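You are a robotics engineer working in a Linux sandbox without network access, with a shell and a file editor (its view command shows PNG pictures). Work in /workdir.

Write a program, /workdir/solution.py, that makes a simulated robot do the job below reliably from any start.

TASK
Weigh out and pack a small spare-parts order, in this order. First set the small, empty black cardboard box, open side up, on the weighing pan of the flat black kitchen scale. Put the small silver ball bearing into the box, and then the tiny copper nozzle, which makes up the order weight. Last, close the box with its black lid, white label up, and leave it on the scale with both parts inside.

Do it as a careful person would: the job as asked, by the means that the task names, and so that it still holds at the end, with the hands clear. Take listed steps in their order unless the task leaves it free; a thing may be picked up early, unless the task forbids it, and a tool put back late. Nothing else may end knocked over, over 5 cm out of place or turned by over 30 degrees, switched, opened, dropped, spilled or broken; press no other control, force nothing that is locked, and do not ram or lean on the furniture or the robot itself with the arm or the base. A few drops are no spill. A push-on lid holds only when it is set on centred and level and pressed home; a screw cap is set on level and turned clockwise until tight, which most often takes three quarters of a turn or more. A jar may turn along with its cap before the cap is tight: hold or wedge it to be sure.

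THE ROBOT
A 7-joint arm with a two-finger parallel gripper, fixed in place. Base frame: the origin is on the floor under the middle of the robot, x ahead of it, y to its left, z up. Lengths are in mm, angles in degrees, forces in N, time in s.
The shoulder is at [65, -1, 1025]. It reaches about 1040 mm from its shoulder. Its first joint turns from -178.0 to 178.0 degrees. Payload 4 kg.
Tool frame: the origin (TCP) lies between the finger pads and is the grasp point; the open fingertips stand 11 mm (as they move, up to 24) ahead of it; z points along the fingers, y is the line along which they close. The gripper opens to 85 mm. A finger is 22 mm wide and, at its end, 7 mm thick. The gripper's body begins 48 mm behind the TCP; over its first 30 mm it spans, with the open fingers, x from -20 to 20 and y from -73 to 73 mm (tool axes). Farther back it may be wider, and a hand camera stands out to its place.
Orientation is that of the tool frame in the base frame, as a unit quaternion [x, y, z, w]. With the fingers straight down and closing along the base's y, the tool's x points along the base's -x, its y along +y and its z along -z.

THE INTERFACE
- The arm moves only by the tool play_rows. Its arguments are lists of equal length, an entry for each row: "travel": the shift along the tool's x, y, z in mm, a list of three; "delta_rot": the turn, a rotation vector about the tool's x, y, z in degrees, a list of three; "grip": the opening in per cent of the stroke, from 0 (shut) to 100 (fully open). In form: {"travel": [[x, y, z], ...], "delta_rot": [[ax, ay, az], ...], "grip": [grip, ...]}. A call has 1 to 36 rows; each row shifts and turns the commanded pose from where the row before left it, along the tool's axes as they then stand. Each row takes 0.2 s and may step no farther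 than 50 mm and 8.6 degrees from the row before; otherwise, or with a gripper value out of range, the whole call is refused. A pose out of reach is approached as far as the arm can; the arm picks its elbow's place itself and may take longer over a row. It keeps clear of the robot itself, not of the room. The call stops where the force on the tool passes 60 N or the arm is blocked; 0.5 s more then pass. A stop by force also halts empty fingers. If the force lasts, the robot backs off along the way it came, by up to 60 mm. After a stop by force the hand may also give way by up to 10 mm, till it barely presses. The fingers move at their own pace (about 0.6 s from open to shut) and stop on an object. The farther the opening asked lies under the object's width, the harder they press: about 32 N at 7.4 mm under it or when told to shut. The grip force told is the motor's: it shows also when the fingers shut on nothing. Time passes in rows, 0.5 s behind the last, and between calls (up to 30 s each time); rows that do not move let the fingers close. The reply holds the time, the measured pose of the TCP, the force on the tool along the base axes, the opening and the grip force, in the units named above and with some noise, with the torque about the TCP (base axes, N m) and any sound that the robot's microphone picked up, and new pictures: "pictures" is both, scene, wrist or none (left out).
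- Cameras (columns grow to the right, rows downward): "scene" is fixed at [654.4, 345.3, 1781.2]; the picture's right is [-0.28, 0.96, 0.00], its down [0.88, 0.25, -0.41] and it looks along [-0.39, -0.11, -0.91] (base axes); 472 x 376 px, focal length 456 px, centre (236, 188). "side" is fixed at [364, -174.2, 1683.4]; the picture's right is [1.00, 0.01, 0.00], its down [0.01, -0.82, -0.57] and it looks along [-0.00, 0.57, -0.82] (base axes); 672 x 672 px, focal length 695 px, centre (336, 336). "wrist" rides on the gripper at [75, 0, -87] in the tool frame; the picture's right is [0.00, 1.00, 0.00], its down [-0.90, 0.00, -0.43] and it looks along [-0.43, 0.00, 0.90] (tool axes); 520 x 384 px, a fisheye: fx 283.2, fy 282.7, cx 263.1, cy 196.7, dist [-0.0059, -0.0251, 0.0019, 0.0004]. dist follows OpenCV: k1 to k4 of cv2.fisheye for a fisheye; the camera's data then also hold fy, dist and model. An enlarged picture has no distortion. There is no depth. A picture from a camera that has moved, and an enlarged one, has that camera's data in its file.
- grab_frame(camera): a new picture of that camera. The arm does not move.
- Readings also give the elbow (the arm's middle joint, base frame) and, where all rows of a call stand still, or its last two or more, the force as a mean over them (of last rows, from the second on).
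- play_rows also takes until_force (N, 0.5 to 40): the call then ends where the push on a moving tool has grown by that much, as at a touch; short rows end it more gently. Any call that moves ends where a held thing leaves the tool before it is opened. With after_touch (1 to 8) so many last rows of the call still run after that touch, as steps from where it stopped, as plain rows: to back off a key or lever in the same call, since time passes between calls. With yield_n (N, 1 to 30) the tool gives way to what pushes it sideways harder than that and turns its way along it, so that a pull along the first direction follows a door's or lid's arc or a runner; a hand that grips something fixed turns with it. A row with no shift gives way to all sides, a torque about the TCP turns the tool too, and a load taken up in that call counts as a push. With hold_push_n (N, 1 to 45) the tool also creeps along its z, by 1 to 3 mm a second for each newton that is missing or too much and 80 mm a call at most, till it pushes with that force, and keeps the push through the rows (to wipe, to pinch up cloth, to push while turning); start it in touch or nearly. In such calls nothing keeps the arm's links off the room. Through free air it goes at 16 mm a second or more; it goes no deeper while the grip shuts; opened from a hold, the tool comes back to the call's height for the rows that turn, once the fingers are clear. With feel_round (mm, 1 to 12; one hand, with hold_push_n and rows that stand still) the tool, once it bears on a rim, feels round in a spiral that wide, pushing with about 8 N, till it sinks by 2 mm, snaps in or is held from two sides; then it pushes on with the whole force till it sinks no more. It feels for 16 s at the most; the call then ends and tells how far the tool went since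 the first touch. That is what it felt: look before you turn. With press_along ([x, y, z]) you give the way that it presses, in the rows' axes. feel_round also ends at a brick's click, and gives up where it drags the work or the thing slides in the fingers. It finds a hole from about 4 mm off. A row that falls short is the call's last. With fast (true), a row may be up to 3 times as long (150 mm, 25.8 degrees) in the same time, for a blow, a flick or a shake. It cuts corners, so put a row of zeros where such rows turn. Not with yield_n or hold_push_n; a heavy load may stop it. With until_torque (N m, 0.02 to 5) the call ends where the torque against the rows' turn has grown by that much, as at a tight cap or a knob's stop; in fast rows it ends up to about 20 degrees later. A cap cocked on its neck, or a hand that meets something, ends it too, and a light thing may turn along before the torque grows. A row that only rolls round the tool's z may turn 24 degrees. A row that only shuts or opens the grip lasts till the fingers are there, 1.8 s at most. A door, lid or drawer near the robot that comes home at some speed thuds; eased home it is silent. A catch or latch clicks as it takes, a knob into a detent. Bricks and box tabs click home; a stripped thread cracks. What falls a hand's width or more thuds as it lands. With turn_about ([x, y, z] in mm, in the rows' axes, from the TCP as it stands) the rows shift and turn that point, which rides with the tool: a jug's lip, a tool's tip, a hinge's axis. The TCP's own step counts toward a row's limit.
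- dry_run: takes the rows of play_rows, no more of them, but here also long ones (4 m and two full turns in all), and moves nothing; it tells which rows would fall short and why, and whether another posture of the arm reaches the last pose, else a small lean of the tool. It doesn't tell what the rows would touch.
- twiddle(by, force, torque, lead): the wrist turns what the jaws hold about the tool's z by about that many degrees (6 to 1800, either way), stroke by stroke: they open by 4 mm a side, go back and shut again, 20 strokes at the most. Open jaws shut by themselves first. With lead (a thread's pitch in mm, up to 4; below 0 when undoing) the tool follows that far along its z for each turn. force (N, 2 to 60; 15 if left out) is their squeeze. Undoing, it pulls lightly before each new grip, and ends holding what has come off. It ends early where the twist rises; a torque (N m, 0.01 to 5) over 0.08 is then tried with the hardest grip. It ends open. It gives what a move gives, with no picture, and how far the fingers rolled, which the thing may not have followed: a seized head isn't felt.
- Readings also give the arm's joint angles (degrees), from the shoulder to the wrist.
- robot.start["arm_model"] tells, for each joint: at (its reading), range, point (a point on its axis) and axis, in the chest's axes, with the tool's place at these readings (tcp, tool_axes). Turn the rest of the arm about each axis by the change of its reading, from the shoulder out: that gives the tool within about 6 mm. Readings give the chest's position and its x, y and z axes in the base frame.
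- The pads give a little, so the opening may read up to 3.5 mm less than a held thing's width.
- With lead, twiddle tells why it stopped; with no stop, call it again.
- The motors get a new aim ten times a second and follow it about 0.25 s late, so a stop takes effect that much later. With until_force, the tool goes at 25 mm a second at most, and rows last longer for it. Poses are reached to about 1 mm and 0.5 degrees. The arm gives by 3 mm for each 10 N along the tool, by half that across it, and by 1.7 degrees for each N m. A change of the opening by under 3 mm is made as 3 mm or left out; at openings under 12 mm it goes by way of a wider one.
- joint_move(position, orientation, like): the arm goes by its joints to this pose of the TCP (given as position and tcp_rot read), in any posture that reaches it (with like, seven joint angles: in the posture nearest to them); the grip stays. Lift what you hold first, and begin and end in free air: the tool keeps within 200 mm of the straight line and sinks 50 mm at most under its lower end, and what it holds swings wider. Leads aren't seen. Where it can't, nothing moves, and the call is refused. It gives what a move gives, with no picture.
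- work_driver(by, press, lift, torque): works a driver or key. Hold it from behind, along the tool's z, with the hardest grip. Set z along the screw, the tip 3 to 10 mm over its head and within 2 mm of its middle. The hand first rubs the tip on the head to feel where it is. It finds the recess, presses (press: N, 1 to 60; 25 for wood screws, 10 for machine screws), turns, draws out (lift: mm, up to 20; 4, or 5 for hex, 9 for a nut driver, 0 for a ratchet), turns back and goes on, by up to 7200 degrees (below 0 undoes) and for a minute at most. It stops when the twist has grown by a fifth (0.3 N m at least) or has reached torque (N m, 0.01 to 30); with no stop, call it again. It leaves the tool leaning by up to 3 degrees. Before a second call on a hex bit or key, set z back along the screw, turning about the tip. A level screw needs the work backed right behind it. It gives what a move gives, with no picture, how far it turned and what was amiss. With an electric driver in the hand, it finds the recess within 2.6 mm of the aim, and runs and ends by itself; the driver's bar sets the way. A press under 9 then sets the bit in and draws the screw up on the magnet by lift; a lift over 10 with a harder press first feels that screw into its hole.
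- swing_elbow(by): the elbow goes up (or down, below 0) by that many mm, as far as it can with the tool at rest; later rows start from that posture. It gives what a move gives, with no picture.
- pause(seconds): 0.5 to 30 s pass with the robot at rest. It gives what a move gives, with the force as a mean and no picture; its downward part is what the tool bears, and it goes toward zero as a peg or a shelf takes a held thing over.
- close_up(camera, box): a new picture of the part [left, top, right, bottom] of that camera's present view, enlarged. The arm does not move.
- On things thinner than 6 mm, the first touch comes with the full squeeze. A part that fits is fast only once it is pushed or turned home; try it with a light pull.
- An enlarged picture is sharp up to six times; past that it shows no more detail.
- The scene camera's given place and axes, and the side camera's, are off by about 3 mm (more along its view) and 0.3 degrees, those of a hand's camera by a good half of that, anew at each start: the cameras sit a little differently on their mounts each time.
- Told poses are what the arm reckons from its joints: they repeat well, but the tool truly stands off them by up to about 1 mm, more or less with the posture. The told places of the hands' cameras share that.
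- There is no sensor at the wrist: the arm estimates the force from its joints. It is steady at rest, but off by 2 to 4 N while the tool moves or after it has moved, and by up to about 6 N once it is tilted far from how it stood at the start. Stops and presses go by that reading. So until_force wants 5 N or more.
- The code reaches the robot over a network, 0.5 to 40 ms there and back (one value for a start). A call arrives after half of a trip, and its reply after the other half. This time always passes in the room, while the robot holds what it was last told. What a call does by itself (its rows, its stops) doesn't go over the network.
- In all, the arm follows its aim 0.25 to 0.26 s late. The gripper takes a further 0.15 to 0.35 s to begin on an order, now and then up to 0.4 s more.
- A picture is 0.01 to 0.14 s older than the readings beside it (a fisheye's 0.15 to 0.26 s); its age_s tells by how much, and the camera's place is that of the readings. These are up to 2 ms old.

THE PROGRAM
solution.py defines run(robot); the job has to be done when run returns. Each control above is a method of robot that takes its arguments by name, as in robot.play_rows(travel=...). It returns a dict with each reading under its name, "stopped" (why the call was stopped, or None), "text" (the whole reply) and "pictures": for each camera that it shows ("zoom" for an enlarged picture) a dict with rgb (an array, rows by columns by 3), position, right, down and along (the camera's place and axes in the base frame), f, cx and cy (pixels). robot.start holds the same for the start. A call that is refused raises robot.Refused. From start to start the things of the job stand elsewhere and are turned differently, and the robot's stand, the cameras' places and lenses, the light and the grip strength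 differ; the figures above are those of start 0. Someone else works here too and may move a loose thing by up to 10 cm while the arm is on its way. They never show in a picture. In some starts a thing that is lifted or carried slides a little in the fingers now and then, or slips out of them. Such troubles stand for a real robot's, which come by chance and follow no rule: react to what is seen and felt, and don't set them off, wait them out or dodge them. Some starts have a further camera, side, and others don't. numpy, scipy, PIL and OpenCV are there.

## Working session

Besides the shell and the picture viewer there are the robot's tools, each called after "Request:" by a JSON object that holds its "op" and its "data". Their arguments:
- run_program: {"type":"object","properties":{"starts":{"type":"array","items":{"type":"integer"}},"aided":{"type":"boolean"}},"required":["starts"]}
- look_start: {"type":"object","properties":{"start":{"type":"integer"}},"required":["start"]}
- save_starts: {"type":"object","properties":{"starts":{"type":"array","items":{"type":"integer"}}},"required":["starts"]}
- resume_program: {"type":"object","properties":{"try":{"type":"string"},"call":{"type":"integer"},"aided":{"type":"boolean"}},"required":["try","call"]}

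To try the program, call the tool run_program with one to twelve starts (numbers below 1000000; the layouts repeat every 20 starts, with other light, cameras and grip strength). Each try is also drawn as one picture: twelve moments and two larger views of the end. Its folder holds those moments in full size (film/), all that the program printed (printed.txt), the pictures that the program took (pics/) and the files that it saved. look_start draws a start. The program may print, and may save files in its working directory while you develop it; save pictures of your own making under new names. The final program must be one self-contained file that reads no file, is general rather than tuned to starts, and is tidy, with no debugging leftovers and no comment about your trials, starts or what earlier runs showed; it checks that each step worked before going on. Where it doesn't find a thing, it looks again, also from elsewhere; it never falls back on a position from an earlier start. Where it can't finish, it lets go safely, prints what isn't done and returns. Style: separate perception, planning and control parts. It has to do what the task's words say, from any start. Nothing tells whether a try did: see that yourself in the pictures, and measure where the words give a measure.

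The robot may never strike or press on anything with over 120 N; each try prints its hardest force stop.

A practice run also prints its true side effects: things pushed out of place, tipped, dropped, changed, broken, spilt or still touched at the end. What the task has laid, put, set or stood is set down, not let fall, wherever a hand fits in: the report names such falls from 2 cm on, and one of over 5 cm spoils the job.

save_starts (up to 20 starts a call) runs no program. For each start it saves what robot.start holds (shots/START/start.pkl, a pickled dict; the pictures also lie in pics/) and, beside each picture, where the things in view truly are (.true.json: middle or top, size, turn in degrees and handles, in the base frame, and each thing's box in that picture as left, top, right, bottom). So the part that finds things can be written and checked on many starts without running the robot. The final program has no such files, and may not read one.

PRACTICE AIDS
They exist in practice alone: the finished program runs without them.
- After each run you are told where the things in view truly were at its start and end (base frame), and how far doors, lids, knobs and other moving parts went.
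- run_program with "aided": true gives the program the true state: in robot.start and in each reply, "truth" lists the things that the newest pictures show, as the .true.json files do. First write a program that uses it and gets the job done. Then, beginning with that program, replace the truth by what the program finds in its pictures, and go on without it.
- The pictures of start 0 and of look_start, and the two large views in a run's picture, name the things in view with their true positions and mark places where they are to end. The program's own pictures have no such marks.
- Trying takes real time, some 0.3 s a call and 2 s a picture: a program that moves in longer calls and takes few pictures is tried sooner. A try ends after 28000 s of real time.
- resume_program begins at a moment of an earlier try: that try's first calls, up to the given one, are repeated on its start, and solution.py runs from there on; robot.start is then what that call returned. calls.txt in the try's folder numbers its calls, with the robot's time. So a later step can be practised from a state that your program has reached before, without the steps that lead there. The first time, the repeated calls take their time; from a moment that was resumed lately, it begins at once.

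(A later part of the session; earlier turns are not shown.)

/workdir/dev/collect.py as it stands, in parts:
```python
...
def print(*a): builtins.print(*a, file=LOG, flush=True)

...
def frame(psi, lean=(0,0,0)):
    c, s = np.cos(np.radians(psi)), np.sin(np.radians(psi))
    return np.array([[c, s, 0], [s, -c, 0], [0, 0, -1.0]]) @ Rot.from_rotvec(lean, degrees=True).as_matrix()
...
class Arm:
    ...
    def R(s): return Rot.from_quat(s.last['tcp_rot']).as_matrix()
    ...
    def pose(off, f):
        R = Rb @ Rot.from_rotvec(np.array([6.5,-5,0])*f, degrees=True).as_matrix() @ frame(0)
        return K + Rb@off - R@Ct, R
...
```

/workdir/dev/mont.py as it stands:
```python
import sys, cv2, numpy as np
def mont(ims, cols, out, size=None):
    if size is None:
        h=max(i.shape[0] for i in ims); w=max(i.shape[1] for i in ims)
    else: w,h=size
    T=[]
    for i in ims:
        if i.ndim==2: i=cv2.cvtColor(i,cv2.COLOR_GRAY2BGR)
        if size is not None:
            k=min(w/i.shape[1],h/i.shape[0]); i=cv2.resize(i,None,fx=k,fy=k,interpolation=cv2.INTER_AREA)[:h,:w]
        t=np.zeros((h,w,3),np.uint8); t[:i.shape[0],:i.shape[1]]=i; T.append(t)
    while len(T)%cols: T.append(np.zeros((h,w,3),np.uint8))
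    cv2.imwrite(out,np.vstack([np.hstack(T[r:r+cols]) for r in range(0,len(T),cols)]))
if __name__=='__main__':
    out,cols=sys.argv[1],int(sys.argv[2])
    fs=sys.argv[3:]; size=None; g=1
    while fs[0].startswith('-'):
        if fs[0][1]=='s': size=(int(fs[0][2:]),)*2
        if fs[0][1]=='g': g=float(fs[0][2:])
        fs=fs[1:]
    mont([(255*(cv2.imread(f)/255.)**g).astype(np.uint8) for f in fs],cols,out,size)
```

View /workdir/v/a.png

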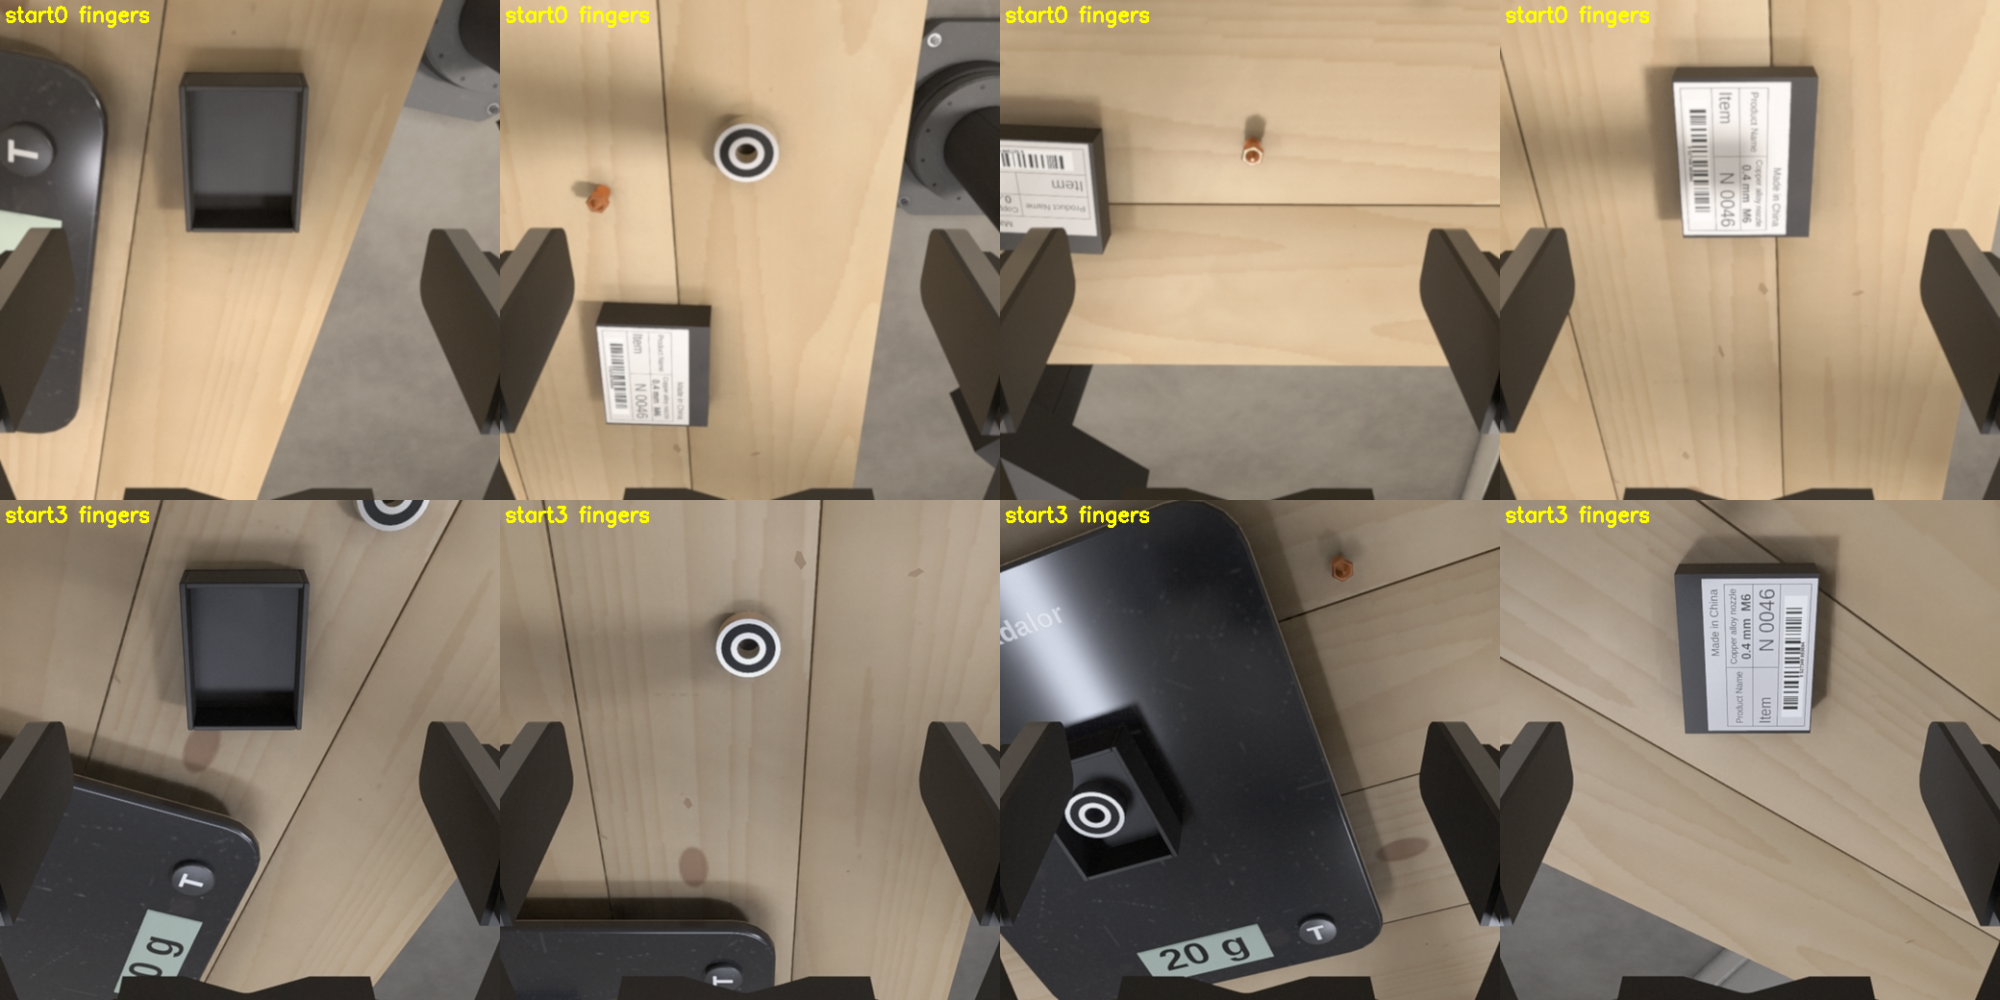

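```bash
cd /workdir && cat > dev/t_col.py <<'E'
import pickle,sys,numpy as np,cv2
sys.path.insert(0,'dev')
from mont import mont
ims=[]
for r in [0,3,8,18]:
    S=pickle.load(open(f'runs/008_start{r}/shots.pkl','rb'))
    for i in (3,2):
        rgb=S[i]['pic']['rgb'].astype(np.float32)
        L=np.log(cv2.GaussianBlur(rgb,(0,0),0.7)+8)
        warm=L[...,0]-L[...,2]; red=L[...,0]-L[...,1]; g=L.mean(2)
        m=(warm>0.2)&(g>4.4)
        w0,r0,g0=np.median(warm[m]),np.median(red[m]),np.median(g[m])
        print(r,i,m.mean().round(2),w0.round(3),r0.round(3),g0.round(2),np.percentile(warm[m],[2,98]).round(2),np.percentile(red[m],[2,98]).round(2))
        if i==3 or r==8:
            ims+=[rgb[...,::-1].astype(np.uint8),np.clip(128+300*(warm-w0),0,255).astype(np.uint8),np.clip(128+500*(red-r0),0,255).astype(np.uint8),np.clip(128+500*((red-r0)-(warm-w0)*0.38),0,255).astype(np.uint8)]
mont(ims,4,'v/a.png',(400,400))
E
python3 dev/t_col.py
```

```text
0 3 0.62 0.453 0.176 5.06 [0.2  0.53] [0.08 0.21]
0 2 0.69 0.452 0.173 5.08 [0.22 0.53] [0.09 0.21]
3 3 0.49 0.318 0.128 4.89 [0.25 0.39] [0.11 0.16]
3 2 0.58 0.316 0.127 4.85 [0.24 0.38] [0.1  0.16]
8 3 0.6 0.317 0.099 4.96 [0.23 0.38] [0.07 0.13]
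8 2 0.56 0.323 0.1 4.83 [0.24 0.39] [0.07 0.13]
18 3 0.57 0.469 0.191 4.96 [0.21 0.54] [0.1  0.23]
18 2 0.65 0.469 0.19 4.89 [0.28 0.54] [0.12 0.23]
```

View /workdir/v/a.png

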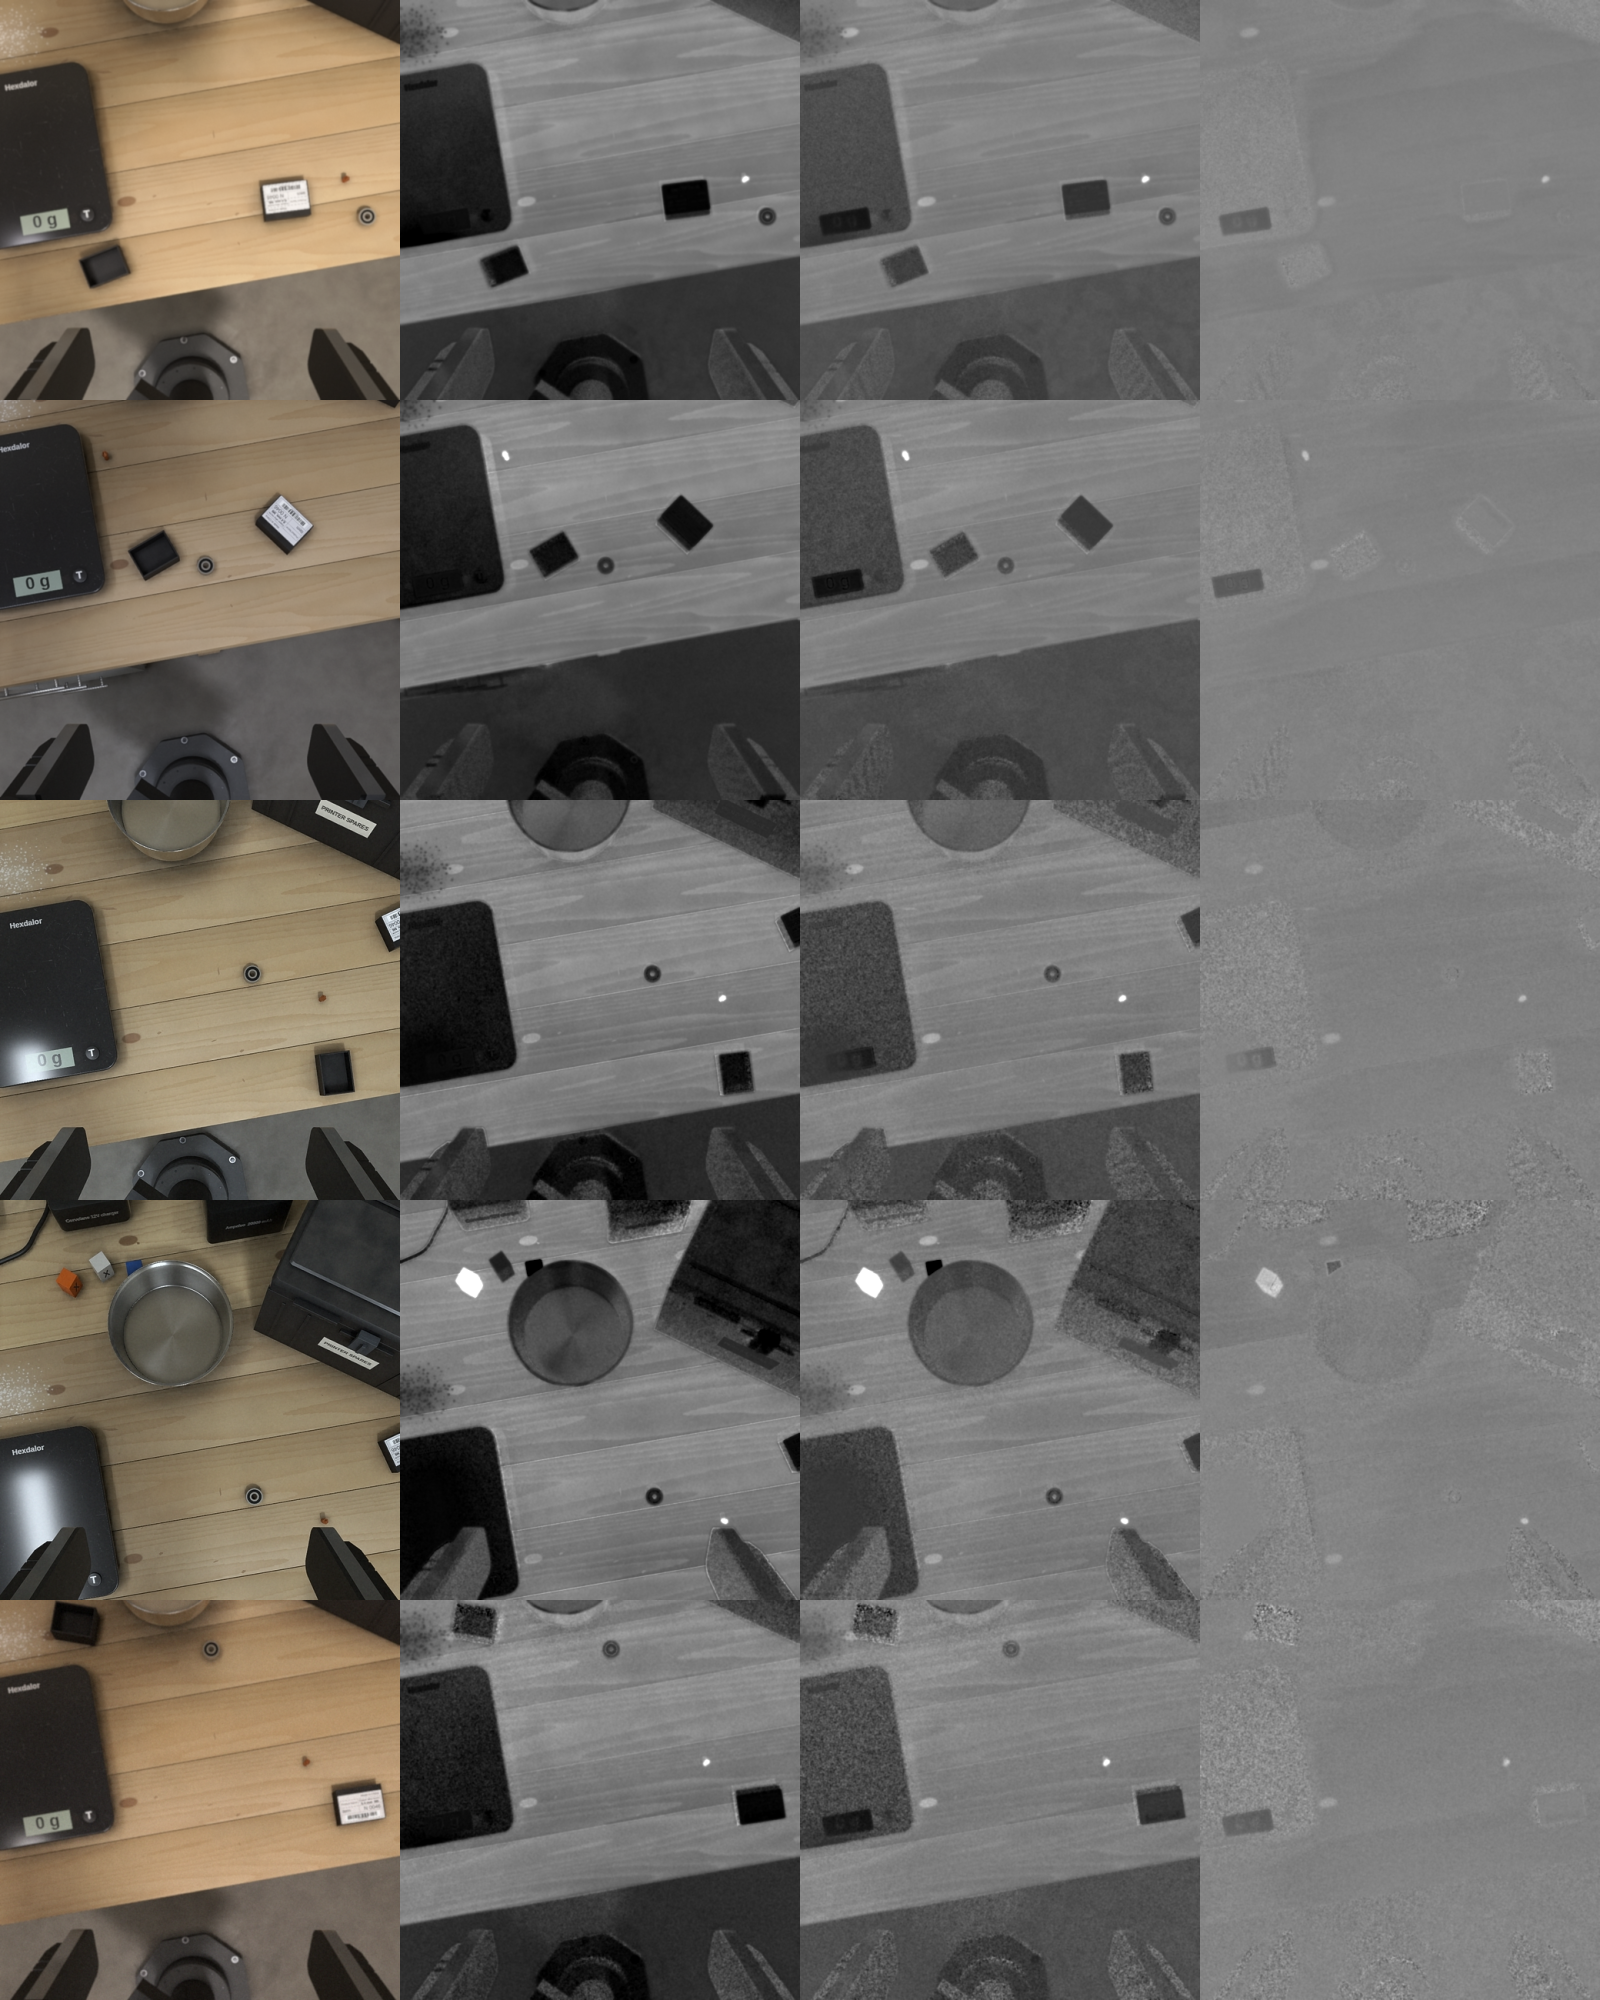

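```bash
cd /workdir && mkdir -p src && cat > src/a_geom.py <<'E'
"""Weigh out and pack a spare-parts order: box on the scale, bearing in, nozzle in, lid on.

Lengths are in mm, angles in degrees, forces in N. The parts of this file are geometry,
perception (hand camera only), planning, control, and the job that ties them together.
"""
from collections import namedtuple

import cv2
import numpy as np
from scipy import ndimage
from scipy.spatial.transform import Rotation

# Sizes of the things. A thing's frame has its origin in the middle of its underside, z up.
SCALE = np.array([220.0, 170.0, 18.0])      # x runs from the display to the far end
PAN_MIDDLE, PAN = np.array([18.0, 0.0]), np.array([140.0, 146.0])
BOX, WALL = np.array([54.0, 40.0, 15.0]), 2.0
LID = np.array([59.0, 45.0, 13.0])
BEARING = np.array([22.0, 22.0, 7.0])
NOZZLE = np.array([8.0, 8.0, 12.0])

# The hand, in the tool frame.
FINGER_WIDTH, FINGER_END, FINGER_THICK = 22.0, 7.0, 13.0
FULL_OPENING = 85.0
CAMERA_PLACE, CAMERA_PITCH = np.array([75.0, 0.0, -87.0]), 25.5

UP = np.array([0.0, 0.0, 1.0])


# ----------------------------------------------------------------------------- geometry

class Pose:
    """A place p and an orientation R. Calling it maps points from its frame to the outer one."""

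    def __init__(self, p=(0, 0, 0), R=np.eye(3)):
        self.p, self.R = np.array(p, float), np.array(R, float)

    def __call__(self, points):
        return np.asarray(points, float) @ self.R.T + self.p

    def __matmul__(self, other):
        return Pose(self(other.p), self.R @ other.R)

    def inverse(self):
        return Pose(-self.p @ self.R, self.R.T)

    def shifted(self, by):
        return Pose(self.p + by, self.R)

    @property
    def yaw(self):
        return np.degrees(np.arctan2(self.R[1, 0], self.R[0, 0]))

    @property
    def tilt(self):
        return np.degrees(np.arccos(np.clip(abs(self.R[2, 2]), 0, 1)))


def turn(vector):
    return Rotation.from_rotvec(np.array(vector, float), degrees=True).as_matrix()


def turn_of(R):
    return Rotation.from_matrix(R).as_rotvec(degrees=True)


def level(x, y, z, yaw=0.0):
    return Pose([x, y, z], turn(yaw * UP))


def direction(angle):
    return np.array([np.cos(np.radians(angle)), np.sin(np.radians(angle)), 0.0])


def nearest(angle, to, period=360.0):
    """The equivalent of an angle that lies nearest to another."""
    return angle + period * np.round((to - angle) / period)


def apart(a, b):
    """The horizontal distance between two points."""
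    return float(np.hypot(a[0] - b[0], a[1] - b[1]))


def rectangle(x0, x1, y0, y1, z):
    """Corners, anticlockwise as seen from above."""
    return np.array([[x0, y0, z], [x1, y0, z], [x1, y1, z], [x0, y1, z]], float)


def outline(size, z, inset=0.0):
    x, y = size[0] / 2 - inset, size[1] / 2 - inset
    return rectangle(-x, x, -y, y, z)


def circle(radius, z, count=24):
    return np.array([radius * direction(a) + z * UP for a in np.arange(count) * 360 / count])


def fingertip(opening):
    """How far the fingertips stand ahead of the TCP; they swing forward as the jaws shut."""
    return np.sqrt(57.5 ** 2 - (opening / 2 - 5.5) ** 2) - 32.4
E
cat > src/b_view.py <<'E'


# ----------------------------------------------------------------------------- perception

class View:
    """An enlarged (pinhole) picture of the hand camera, with where it was taken from."""

    def __init__(self, picture, tool, opening):
        self.tool, self.opening = tool, opening
        self.eye = np.array(picture["position"], float)
        self.axes = np.array([picture[k] for k in ("right", "down", "along")], float)
        self.f, self.centre = picture["f"], np.array([picture["cx"], picture["cy"]])
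        self.rgb = picture["rgb"].astype(np.float32)
        self.grey = np.log(self.rgb.mean(2) + 8)

    def project(self, points):
        q = (np.asarray(points) - self.eye) @ self.axes.T
        return self.centre + self.f * q[..., :2] / np.maximum(q[..., 2:], 1.0)

    def resolution(self, point):
        """Pixels per mm at a point."""
        return self.f / max((point - self.eye) @ self.axes[2], 1.0)


def pieces(corners, sign, length=9.0, closed=True):
    """Cuts a line into short edges (a, b, sign); sign is +1 if its left is brighter, 0 if unknown."""
    ends = list(corners) + list(corners[:1]) * closed
    edges = []
    for a, b in zip(ends, ends[1:]):
        cuts = np.linspace(a, b, 1 + max(1, round(np.linalg.norm(b - a) / length)))
        edges += [(p, q, sign) for p, q in zip(cuts, cuts[1:])]
    return edges


def fit_edges(view, edges, pose, slack, reaches=(2.0, 1.0, 0.6, 0.4)):
    """Moves a model's edges onto those in the picture.

    slack is the doubt about the pose's three shifts and three turns, in its own axes.
    Returns the fitted pose and, for each edge, the step in brightness that was found on it.
    """
    a, b, sign = (np.array(column, float) for column in zip(*edges))
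    middle, slack = (a + b) / 2, np.array(slack, float)
    offsets = np.linspace(-3, 3, 61)

    def moved(x):
        return pose @ Pose(x[:3] * slack[:3], turn(x[3:] * slack[3:]))

    x, rows = np.zeros(6), np.arange(len(a))
    for reach in reaches:
        now = moved(x)
        k = view.resolution(now(middle.mean(0)))
        pa, pb = view.project(now(a)), view.project(now(b))
        left = (pb - pa)[:, ::-1] * [1, -1] / np.linalg.norm(pb - pa, axis=1)[:, None]
        along = pa[:, None] + (pb - pa)[:, None] * np.linspace(0.05, 0.95, 15)[:, None]
        spots = along[:, :, None] + left[:, None, None] * (offsets * reach * k)[:, None]
        spots = spots.reshape(-1, len(offsets), 2).astype(np.float32)
        shade = cv2.remap(view.grey, spots, None, cv2.INTER_LINEAR, borderMode=cv2.BORDER_REPLICATE)
        profile = np.sqrt(np.exp(shade).reshape(len(a), -1, len(offsets)).mean(1))
        blur = max(0.8 / k, 0.15 * reach) / (0.1 * reach)
        step = ndimage.gaussian_filter1d(profile, blur, order=1, mode="nearest") * blur * 2.5
        step = np.where(sign[:, None] == 0, abs(step), step * sign[:, None])
        crest = (step > np.roll(step, 1, 1)) & (step >= np.roll(step, -1, 1)) & (step > 0)
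        best = np.argmax(crest * step * np.exp(-offsets ** 2 / 2), axis=1).clip(1, len(offsets) - 2)
        before, peak, after = (step[rows, best + i] for i in (-1, 0, 1))
        fine = (before - after) / np.minimum(2 * (before - 2 * peak + after), -1e-9)
        found = (offsets[best] + 0.1 * fine.clip(-1, 1)) * reach
        strength = peak * crest[rows, best]
        origin = view.project(now(middle))

        def miss(x):
            return np.sum((view.project(moved(x)(middle)) - origin) * left, axis=1) / k - found

        for _ in range(4):
            error = miss(x)
            J = np.array([miss(x + 0.01 * unit) - error for unit in np.eye(6)]).T / 0.01
            weight = np.minimum(strength, 1.0) / (1 + (2 * error / reach) ** 2) / (0.3 * reach) ** 2
            x = x - np.linalg.solve(J.T * weight @ J + np.eye(6), J.T * weight @ error + x)
    return moved(x), strength * (abs(miss(x)) < max(0.3, 0.8 / k))
E
cat > dev/load.py <<'E'
import glob,pickle,sys,os,numpy as np,cv2
sys.path.insert(0,'/workdir/dev')
from mont import mont
def core(upto='z'):
    src=''.join(open(f).read() for f in sorted(glob.glob('/workdir/src/*.py')) if os.path.basename(f)[0]<=upto)
    open('/tmp/core_mod.py','w').write(src); ns={}
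    exec(compile(src,'/tmp/core_mod.py','exec'),ns); return ns
def shots(run): return pickle.load(open(f'/workdir/runs/{run}/shots.pkl','rb'))
RUNS=[f'008_start{i}' for i in (0,1,2,3,6,7,8,12,14,18)]
def draw(view,edges,pose,good=None,g=0.7,k=1):
    im=(255*(view.rgb[...,::-1]/255.)**g).astype(np.uint8).copy()
    if k!=1: im=cv2.resize(im,None,fx=k,fy=k,interpolation=cv2.INTER_CUBIC)
    for i,(a,b,s) in enumerate(edges):
        pa,pb=[tuple((((view.project(pose(p))+0.5)*k-0.5)*16).round().astype(int).tolist()) for p in (a,b)]
        cv2.line(im,pa,pb,(0,255,0) if good is None or good[i]>0.15 else (0,0,255),1,cv2.LINE_AA,4)
    return im
E
cat > dev/t_fing.py <<'E'
from load import *
globals().update(core())
ims=[]
for r,i in (('008_start0',22),('008_start0',17)):
    s=shots(r)[i]; v=View(s['pic'],Pose(s['p'],s['R']),s['w']); w=s['w']; t=fingertip(w); print(s['tag'],w,t)
    E=[]
    for sg in (1,-1):
        E+=pieces(np.array([[11,sg*w/2,t-38],[11,sg*w/2,t],[-11,sg*w/2,t],[-11,sg*w/2,t-38]]),0,closed=False)
        E+=pieces(np.array([[11,sg*w/2,t],[11,sg*(w/2+7),t],[11,sg*(w/2+7),t-38]]),0,closed=False)
    im=draw(v,E,v.tool,k=4)
    ims+=[im[800:1900,:700],im[800:1900,-700:]] if i==22 else [im[500:1600,300:1000]]
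mont(ims,3,'v/a.png')
E
python3 dev/t_fing.py
```

```text
fingers 84.7 11.739862935899566
brg_held 22.0 24.836352085016742
```

View /workdir/v/a.png

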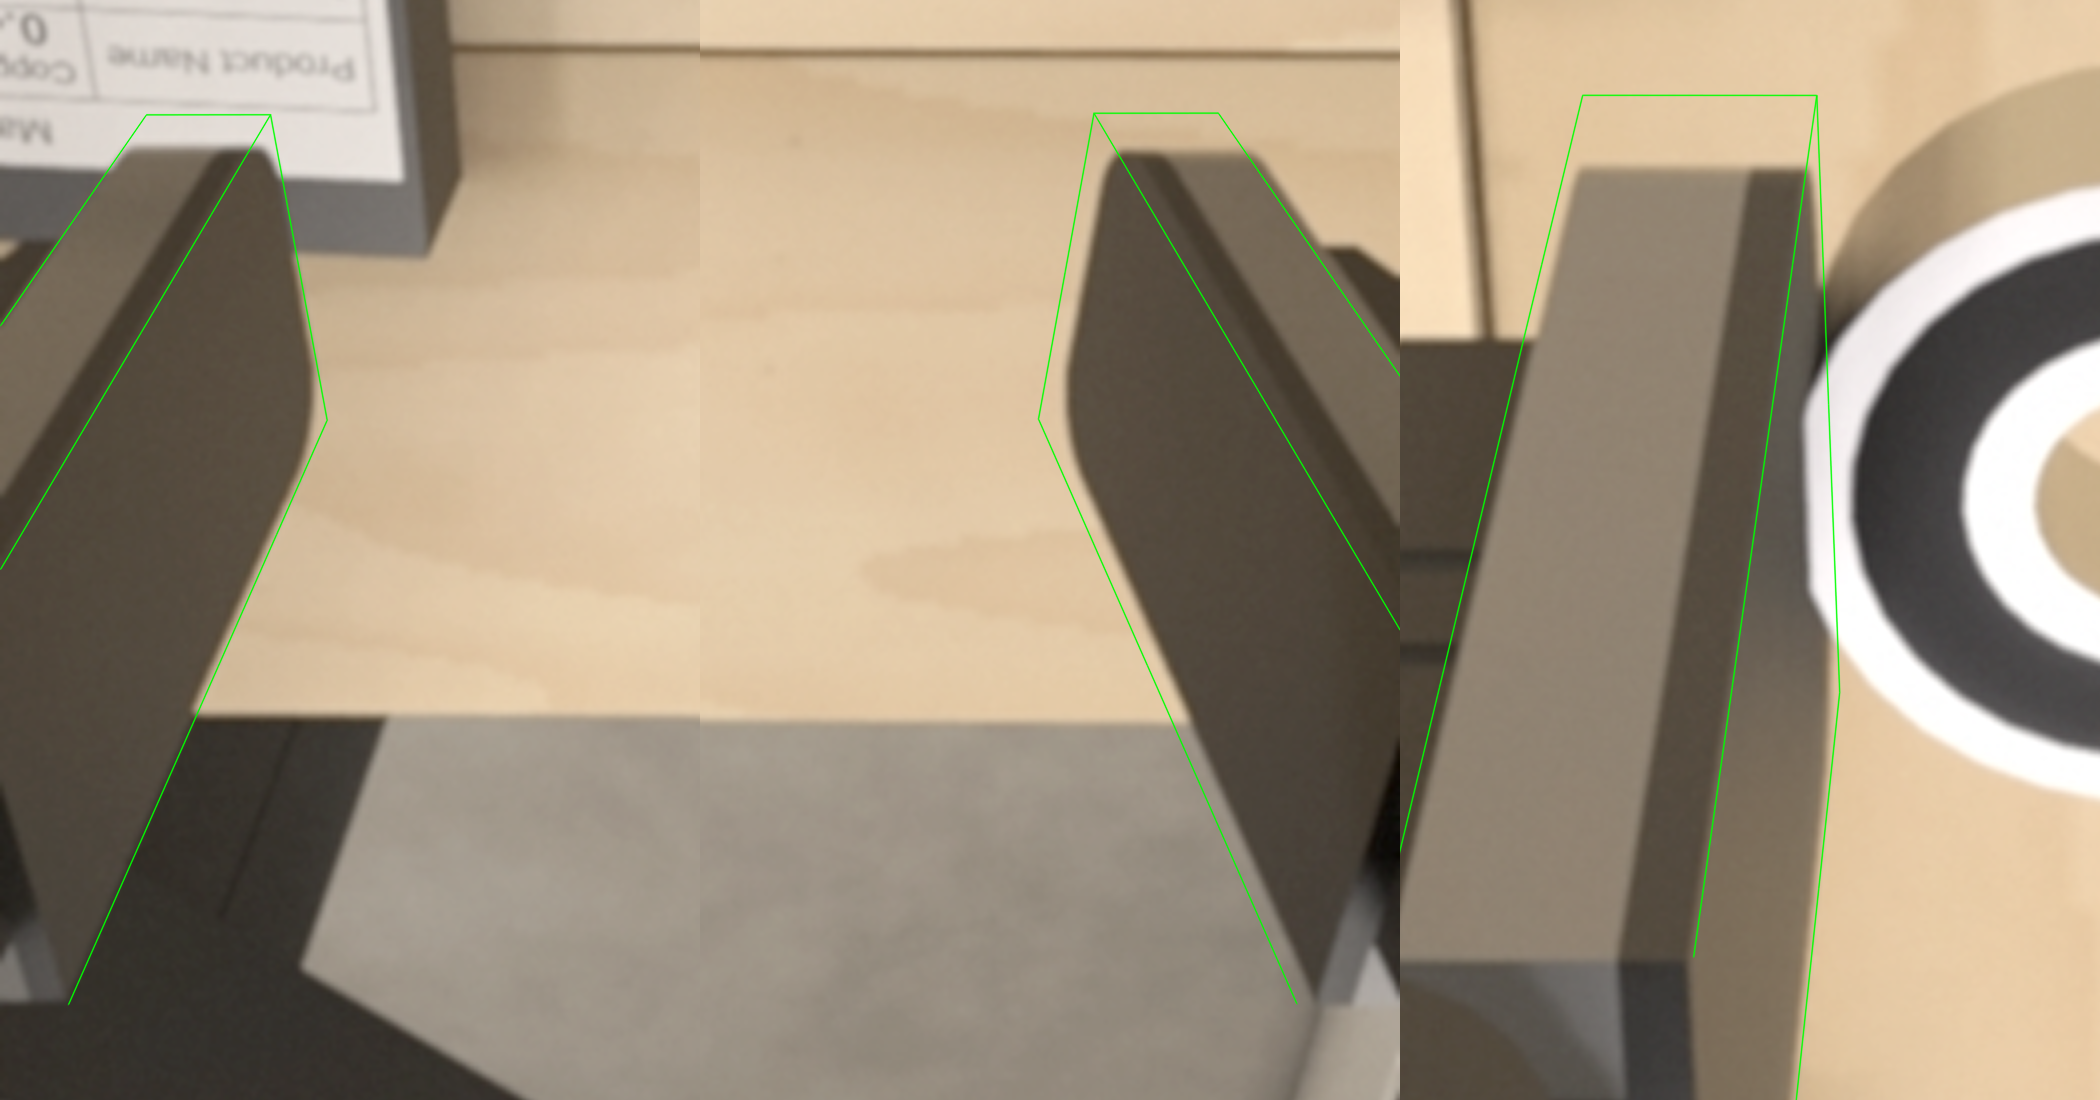

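```bash
cd /workdir && ls src && cat > dev/t_fing.py <<'E'
from load import *
globals().update(core())
np.set_printoptions(precision=2,suppress=True,linewidth=200)
def fe(w):
    t=fingertip(w); E=[]
    for sg in (1,-1):
        E+=pieces(np.array([[6,sg*w/2,t],[-6,sg*w/2,t]]),-sg*S,4,False)
        E+=pieces(np.array([[-11,sg*w/2,t-6],[-11,sg*w/2,t-34]]),-sg*S,7,False)
    return E
S=-1
lab=pieces(rectangle(-28.5,28.5,-18,18,13),1)
for r in RUNS:
    Ss=shots(r); D=[]
    for s in Ss:
        if s['tag']=='fingers':
            v=View(s['pic'],Pose(s['p'],s['R']),s['w'])
            P,g=fit_edges(v,fe(85.0),v.tool,[3,3,3,0,0,0],(2,1,.6,.4))
            d=-(v.tool.inverse()@P).p
            D.append(f"{d} {(g>0.5).mean():.2f} w{s['w']}")
    print(r,*D)
E
python3 dev/t_fing.py
```

```text
a_geom.py
b_view.py
008_start0 [-1.16 -2.92 -2.15] 0.00 w85.1 [ 3.95 -1.28 -0.92] 0.14 w85.1 [ 0.12  0.05 -1.73] 0.07 w84.7 [ 1.7   0.23 -2.69] 0.00 w85.1
008_start1 [ 1.19 -0.18 -3.83] 0.43 w85.0 [0.04 0.23 0.6 ] 0.00 w85.0 [-0.76  0.95 -0.94] 0.00 w85.0 [ 0.6   0.88 -0.96] 0.07 w85.0
008_start2 [-0.12 -0.91 -3.39] 0.07 w85.3 [-1.16 -1.56 -3.58] 0.21 w85.3 [0.54 1.65 1.74] 0.07 w85.3 [ 0.85 -0.4  -1.15] 0.07 w85.3
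008_start3 [-0.01  0.92 -0.11] 0.14 w85.1 [-0.55 -0.34 -5.47] 0.21 w85.1 [ 2.47  0.57 -0.25] 0.07 w85.1 [ 1.25  0.11 -0.7 ] 0.00 w85.1
008_start6 [-0.65  2.94  1.45] 0.00 w85.2 [ 3.45  1.06 -4.8 ] 0.07 w84.8 [0.13 1.43 0.29] 0.00 w85.2 [ 2.25 -1.95 -2.42] 0.07 w85.2
008_start7 [ 1.2  -1.09  1.45] 0.00 w85.2 [ 0.86 -1.54  0.62] 0.00 w85.2 [-0.59  0.12  1.29] 0.00 w85.2 [ 1.73  0.53 -1.44] 0.36 w85.2
008_start8 [-0.21  0.58  0.82] 0.36 w85.1 [-0.56 -0.91  0.06] 0.00 w85.1 [-1.79  0.22  3.31] 0.00 w85.1 [ 4.46 -3.46 -5.53] 0.14 w85.1
008_start12 [-0.98 -0.76  0.35] 0.36 w85.1 [ 0.19 -0.66  2.83] 0.07 w85.1 [-0.7   0.2   0.29] 0.50 w85.1 [-0.03  0.47  0.25] 0.36 w84.9
008_start14 [ 0.26 -0.95 -0.28] 0.00 w85.2 [ 4.14  0.21 -4.57] 0.00 w85.2 [ 0.69  0.4  -0.55] 0.00 w85.2 [ 1.04  1.05 -2.74] 0.00 w85.2
008_start18 [ 2.42 -0.21 -3.38] 0.00 w85.2 [-0.59  3.43  3.81] 0.00 w85.2 [ 3.71 -0.07 -1.06] 0.07 w85.2 [-1.1  -0.47  2.39] 0.00 w85.2
```

```bash
cd /workdir && sed -i 's/^S=-1/S=1/' dev/t_fing.py && python3 dev/t_fing.py
```

```text
008_start0 [-0.79  0.42  1.27] 0.79 w85.1 [-0.38  0.68  1.31] 0.93 w85.1 [-0.96 -0.4   1.14] 0.86 w84.7 [-0.52  0.66  1.16] 1.00 w85.1
008_start1 [-1.04  0.85 -0.92] 0.50 w85.0 [-1.23  0.28 -1.02] 1.00 w85.0 [-2.45  1.2  -1.02] 1.00 w85.0 [-1.67  1.63 -1.05] 1.00 w85.0
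008_start2 [-0.81 -0.56 -2.68] 0.93 w85.3 [-1.03 -0.51 -2.4 ] 1.00 w85.3 [ 0.53 -0.85 -2.55] 1.00 w85.3 [ 0.97 -0.33 -2.6 ] 0.86 w85.3
008_start3 [-2.92  0.55  0.73] 0.79 w85.1 [-2.46  0.82  0.56] 1.00 w85.1 [-3.16 -0.01  0.82] 0.86 w85.1 [-2.89 -1.23  0.66] 1.00 w85.1
008_start6 [-0.14 -1.44  0.47] 1.00 w85.2 [ 0.18  0.09 -0.07] 1.00 w84.8 [ 0.2  -1.62  0.5 ] 1.00 w85.2 [ 0.41 -1.66  0.04] 0.86 w85.2
008_start7 [0.08 1.34 1.27] 0.79 w85.2 [0.45 1.23 1.24] 1.00 w85.2 [-0.6   0.81  1.01] 1.00 w85.2 [-0.2   1.32  1.33] 0.50 w85.2
008_start8 [-0.74  0.26  1.66] 0.64 w85.1 [-2.21  0.43  1.77] 1.00 w85.1 [-0.75  0.24  2.02] 1.00 w85.1 [-1.82  0.21  1.6 ] 1.00 w85.1
008_start12 [-0.09 -0.73 -1.13] 0.57 w85.1 [ 0.19  1.27 -0.52] 0.93 w85.1 [ 0.7   0.02 -1.56] 0.50 w85.1 [-0.01  0.58 -0.94] 0.71 w84.9
008_start14 [-1.28  0.47  1.12] 1.00 w85.2 [-0.32 -1.38  1.05] 1.00 w85.2 [-1.04  0.53  1.15] 1.00 w85.2 [-1.99  0.25  0.57] 1.00 w85.2
008_start18 [ 0.23 -0.1  -0.88] 1.00 w85.2 [ 2.3  -0.46 -0.29] 1.00 w85.2 [ 0.64  0.33 -0.53] 0.86 w85.2 [ 2.26 -0.75 -0.5 ] 1.00 w85.2
```

```bash
cd /workdir && cat > dev/t_mount.py <<'E'
from load import *
globals().update(core())
np.set_printoptions(precision=2,suppress=True,linewidth=200)
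for i in (0,1,3,12):
    st=pickle.load(open(f'shots/{i}/start.pkl','rb')); T=Pose(st['position'],Rotation.from_quat(st['tcp_rot']).as_matrix()); p=st['pictures']['wrist']
    C=T.inverse()@Pose(p['position'],np.array([p[k] for k in('right','down','along')]).T)
    print(i,C.p,(C.R.T*100).ravel(),p['f'],p['cx'],p['cy'],p['rgb'].shape, st['tcp_rot'])
for s in shots('008_start3')[4:24]:
    p=s['pic'];T=Pose(s['p'],s['R'])
    C=T.inverse()@Pose(p['position'],np.array([p[k] for k in('right','down','along')]).T)
    print(s['tag'],C.p,(C.R.T*100).ravel(),p['f'],p['cx'],p['cy'],p['age_s'])
E
python3 dev/t_mount.py
```

```text
0 [ 74.3    0.77 -86.8 ] [ -0.12 100.    -0.04 -90.23  -0.12 -43.09 -43.09  -0.02  90.23] 283.2 263.1 196.7 (384, 520, 3) [0.0, 1.0, 0.001, 0.0]
1 [ 75.3    1.03 -87.3 ] [ -0.1  100.    -0.08 -90.27  -0.11 -43.02 -43.02   0.02  90.27] 283.2 263.1 196.7 (384, 520, 3) [-0.001, 1.0, 0.001, 0.0]
3 [ 73.9   0.4 -87. ] [  0.15 100.    -0.13 -90.31   0.08 -42.94 -42.94   0.19  90.31] 283.2 263.1 196.7 (384, 520, 3) [0.0, 1.0, 0.0, 0.0]
12 [ 74.5    0.72 -87.5 ] [ -0.   100.    -0.11 -90.25  -0.05 -43.07 -43.07   0.1   90.25] 283.2 263.1 196.7 (384, 520, 3) [-0.002, 1.0, -0.001, 0.0]
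survey [ 75.66   0.75 -86.55] [ -0.01 100.     0.26 -90.27   0.1  -43.01 -43.01  -0.24  90.28] 400.5 260.1 365.8 0.236
survey [ 75.45   0.72 -86.78] [  0.01 100.     0.03 -90.3    0.02 -42.96 -42.96  -0.03  90.3 ] 400.5 260.1 365.8 0.246
box_wide [ 75.98  -0.72 -86.74] [  0.29 100.     0.08 -90.15   0.29 -43.3  -43.3    0.06  90.14] 461.3 263.8 359.2 0.223
fingers [ 76.08  -0.84 -87.14] [  0.21 100.     0.07 -90.19   0.23 -43.2  -43.2    0.03  90.18] 520.1 255.1 158.5 0.237
box_look [ 76.08  -0.84 -87.24] [  0.21 100.     0.08 -90.19   0.23 -43.2  -43.19   0.03  90.18] 967.4 265.9 256.8 0.224
box_pre [ 75.8   -0.71 -86.84] [  0.23 100.     0.06 -90.18   0.24 -43.23 -43.22   0.05  90.18] 687.2 261.6 125.2 0.244
box_held [ 75.8   -0.71 -86.94] [  0.24 100.     0.08 -90.19   0.25 -43.2  -43.19   0.03  90.18] 687.2 261.6 125.2 0.225
box_carried [ 76.03   0.65 -87.1 ] [  0.08 100.     0.24 -90.28   0.17 -43.01 -43.01  -0.19  90.28] 687.2 261.6 125.2 0.235
pan_empty [ 76.14   0.7  -87.  ] [  0.06 100.01   0.15 -90.22   0.11 -43.11 -43.12  -0.11  90.22] 696.3 255.2 578.4 0.237
brg_wide [ 75.75  -1.16 -86.96] [  0.18 100.    -0.09 -90.2    0.13 -43.19 -43.19   0.15  90.2 ] 469.3 261.3 366.7 0.224
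fingers [ 75.47  -1.17 -86.76] [  0.13 100.    -0.12 -90.2    0.06 -43.17 -43.17   0.17  90.2 ] 520.1 255.1 158.5 0.234
brg_look [ 75.47  -1.17 -86.86] [  0.13 100.    -0.11 -90.2    0.07 -43.17 -43.17   0.17  90.2 ] 1500.3 266.1 275.0 0.244
brg_pre [ 75.54  -1.1  -86.96] [  0.06 100.    -0.11 -90.21   0.02 -43.13 -43.13   0.12  90.22] 1074.6 262.3 68.5 0.241
brg_held [ 75.61  -1.02 -87.06] [  0.09 100.    -0.08 -90.21   0.05 -43.15 -43.14   0.11  90.21] 1074.6 262.3 68.5 0.238
pan_empty_brg [ 75.68  -0.81 -86.86] [  0.13 100.    -0.05 -90.2    0.1  -43.17 -43.16   0.1   90.2 ] 606.2 255.5 542.9 0.216
brg_carried [ 75.47  -1.03 -86.96] [  0.08 100.    -0.08 -90.22   0.04 -43.14 -43.14   0.1   90.22] 1074.6 262.3 68.5 0.246
pan_brg [ 75.68  -1.24 -86.96] [  0.08 100.    -0.14 -90.24   0.01 -43.1  -43.11   0.16  90.23] 691.9 256.7 582.9 0.217
noz_wide [ 75.99  -0.86 -87.27] [  0.2   99.99   0.07 -90.2    0.2  -43.18 -43.18   0.03  90.2 ] 308.2 175.9 455.5 0.234
fingers [ 76.07  -0.21 -87.32] [  0.22 100.     0.18 -90.27   0.28 -43.04 -43.05  -0.07  90.26] 520.1 255.1 158.5 0.232
noz_look [ 76.07  -0.21 -87.32] [  0.23 100.01   0.23 -90.26   0.31 -43.07 -43.08  -0.11  90.25] 1703.7 -59.5 547.0 0.242
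```

```bash
cd /workdir && cat > dev/t_fing.py <<'E'
from load import *
globals().update(core())
np.set_printoptions(precision=2,suppress=True,linewidth=200)
c,s_=np.cos(np.radians(25.5)),np.sin(np.radians(25.5))
M=Pose([75,0,-87],np.array([[0,1,0],[-c,0,-s_],[-s_,0,c]]).T)
def cam(p): 
    u,_,vt=np.linalg.svd(np.array([p[k] for k in('right','down','along')]).T); return Pose(p['position'],u@vt)
def fe(w):
    t=fingertip(w); E=[]
    for sg in (1,-1):
        E+=pieces(np.array([[6,sg*w/2,t],[-6,sg*w/2,t]]),-sg,4,False)
        E+=pieces(np.array([[-11,sg*w/2,t-6],[-11,sg*w/2,t-34]]),-sg,7,False)
    return E
ring=pieces(circle(11,7),0,99)+pieces(circle(9.3,7),-1,99)+pieces(circle(6.2,7),1,99)
box=pieces(outline(BOX,15),0)+pieces(outline(BOX,15,2),0)
err={'A':[],'B':[],'A0':[]}
for r in RUNS:
    Ss=shots(r); D=[]
    for s in Ss:
        if s['tag']=='fingers':
            v=View(s['pic'],cam(s['pic'])@M.inverse(),s['w'])
            P,g=fit_edges(v,fe(85.0),v.tool,[3,3,3,0,0,0],(2,1,.6,.4))
            D.append(-(v.tool.inverse()@P).p)
    d=np.median(D,0); print(r,*D)
    for s in Ss:
        if s['tag'] in('brg_look','brg_pre','pan_brg','pan_both','pan_both_lid','pan_brg_noz') and 'ball bearing' in s['seen']:
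            t=s['truth']['ball bearing']; G=level(*t['centre'][:2],882-2 if t['centre'][2]<890 else 900)
            if t['tilt']>1 or t['centre'][2]>906: continue
            C0=cam(s['pic']); R=(C0@M.inverse()).R
            for k,C in (('A',C0.shifted(R@d)),('B',Pose(s['p'],s['R'])@M.shifted(d)),('A0',C0)):
                v=View(s['pic'],None,s['w']); v.eye=C.p; v.axes=C.R.T
                P,g=fit_edges(v,ring,G,[5,5,0,0,0,0],(3,2,1,.6,.4))
                if (g>0.3).mean()>0.6: err[k].append(R.T@(P.p-G.p))
for k,e in err.items(): e=np.array(e); print(k,len(e),e.mean(0),e.std(0))
E
python3 dev/t_fing.py
```

```text
008_start0 [-0.49 -0.43  1.15] [-0.75 -0.39  1.36] [-0.4  -0.42  0.85] [-0.59 -0.4   1.15]
008_start1 [ 1.35  1.84 -4.68] [-1.99  0.24 -0.83] [-2.01  0.23 -0.83] [-1.86  0.23 -1.04]
008_start2 [ 0.08  0.13 -2.61] [-0.07  0.13 -2.41] [-0.04  0.13 -2.45] [-0.    0.12 -2.51]
008_start3 [-1.94 -0.16  0.49] [-2.09 -0.12  0.7 ] [-2.08 -0.15  0.69] [-2.13 -0.13  0.76]
008_start6 [ 1.02 -0.37  0.5 ] [ 1.44 -0.38 -0.16] [ 0.93 -0.38  0.64] [ 1.02 -0.38  0.44]
008_start7 [0.25 0.37 1.36] [0.11 0.36 1.59] [0.36 0.37 1.19] [0.38 0.29 1.45]
008_start8 [-1.3   0.82  1.73] [-1.49  0.84  2.  ] [-1.36  0.82  1.78] [-1.3   0.83  1.69]
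008_start12 [ 1.08 -0.03 -0.99] [ 0.48  0.24 -0.01] [ 1.47 -0.12 -1.36] [ 0.86  0.27 -0.77]
008_start14 [-1.29 -0.57  0.81] [-1.42 -0.55  1.08] [-1.43 -0.56  1.09] [-1.21 -0.57  0.73]
008_start18 [ 1.18 -0.99 -0.55] [ 1.07 -0.98 -0.43] [ 0.99 -0.9  -0.72] [ 1.06 -0.94 -0.28]
A 52 [0.1 0.1 0. ] [1.02 1.08 0.  ]
B 52 [-0.08  0.16  0.  ] [0.59 0.69 0.  ]
A0 52 [ 0.65  0.13 -0.  ] [1.39 1.15 0.01]
```

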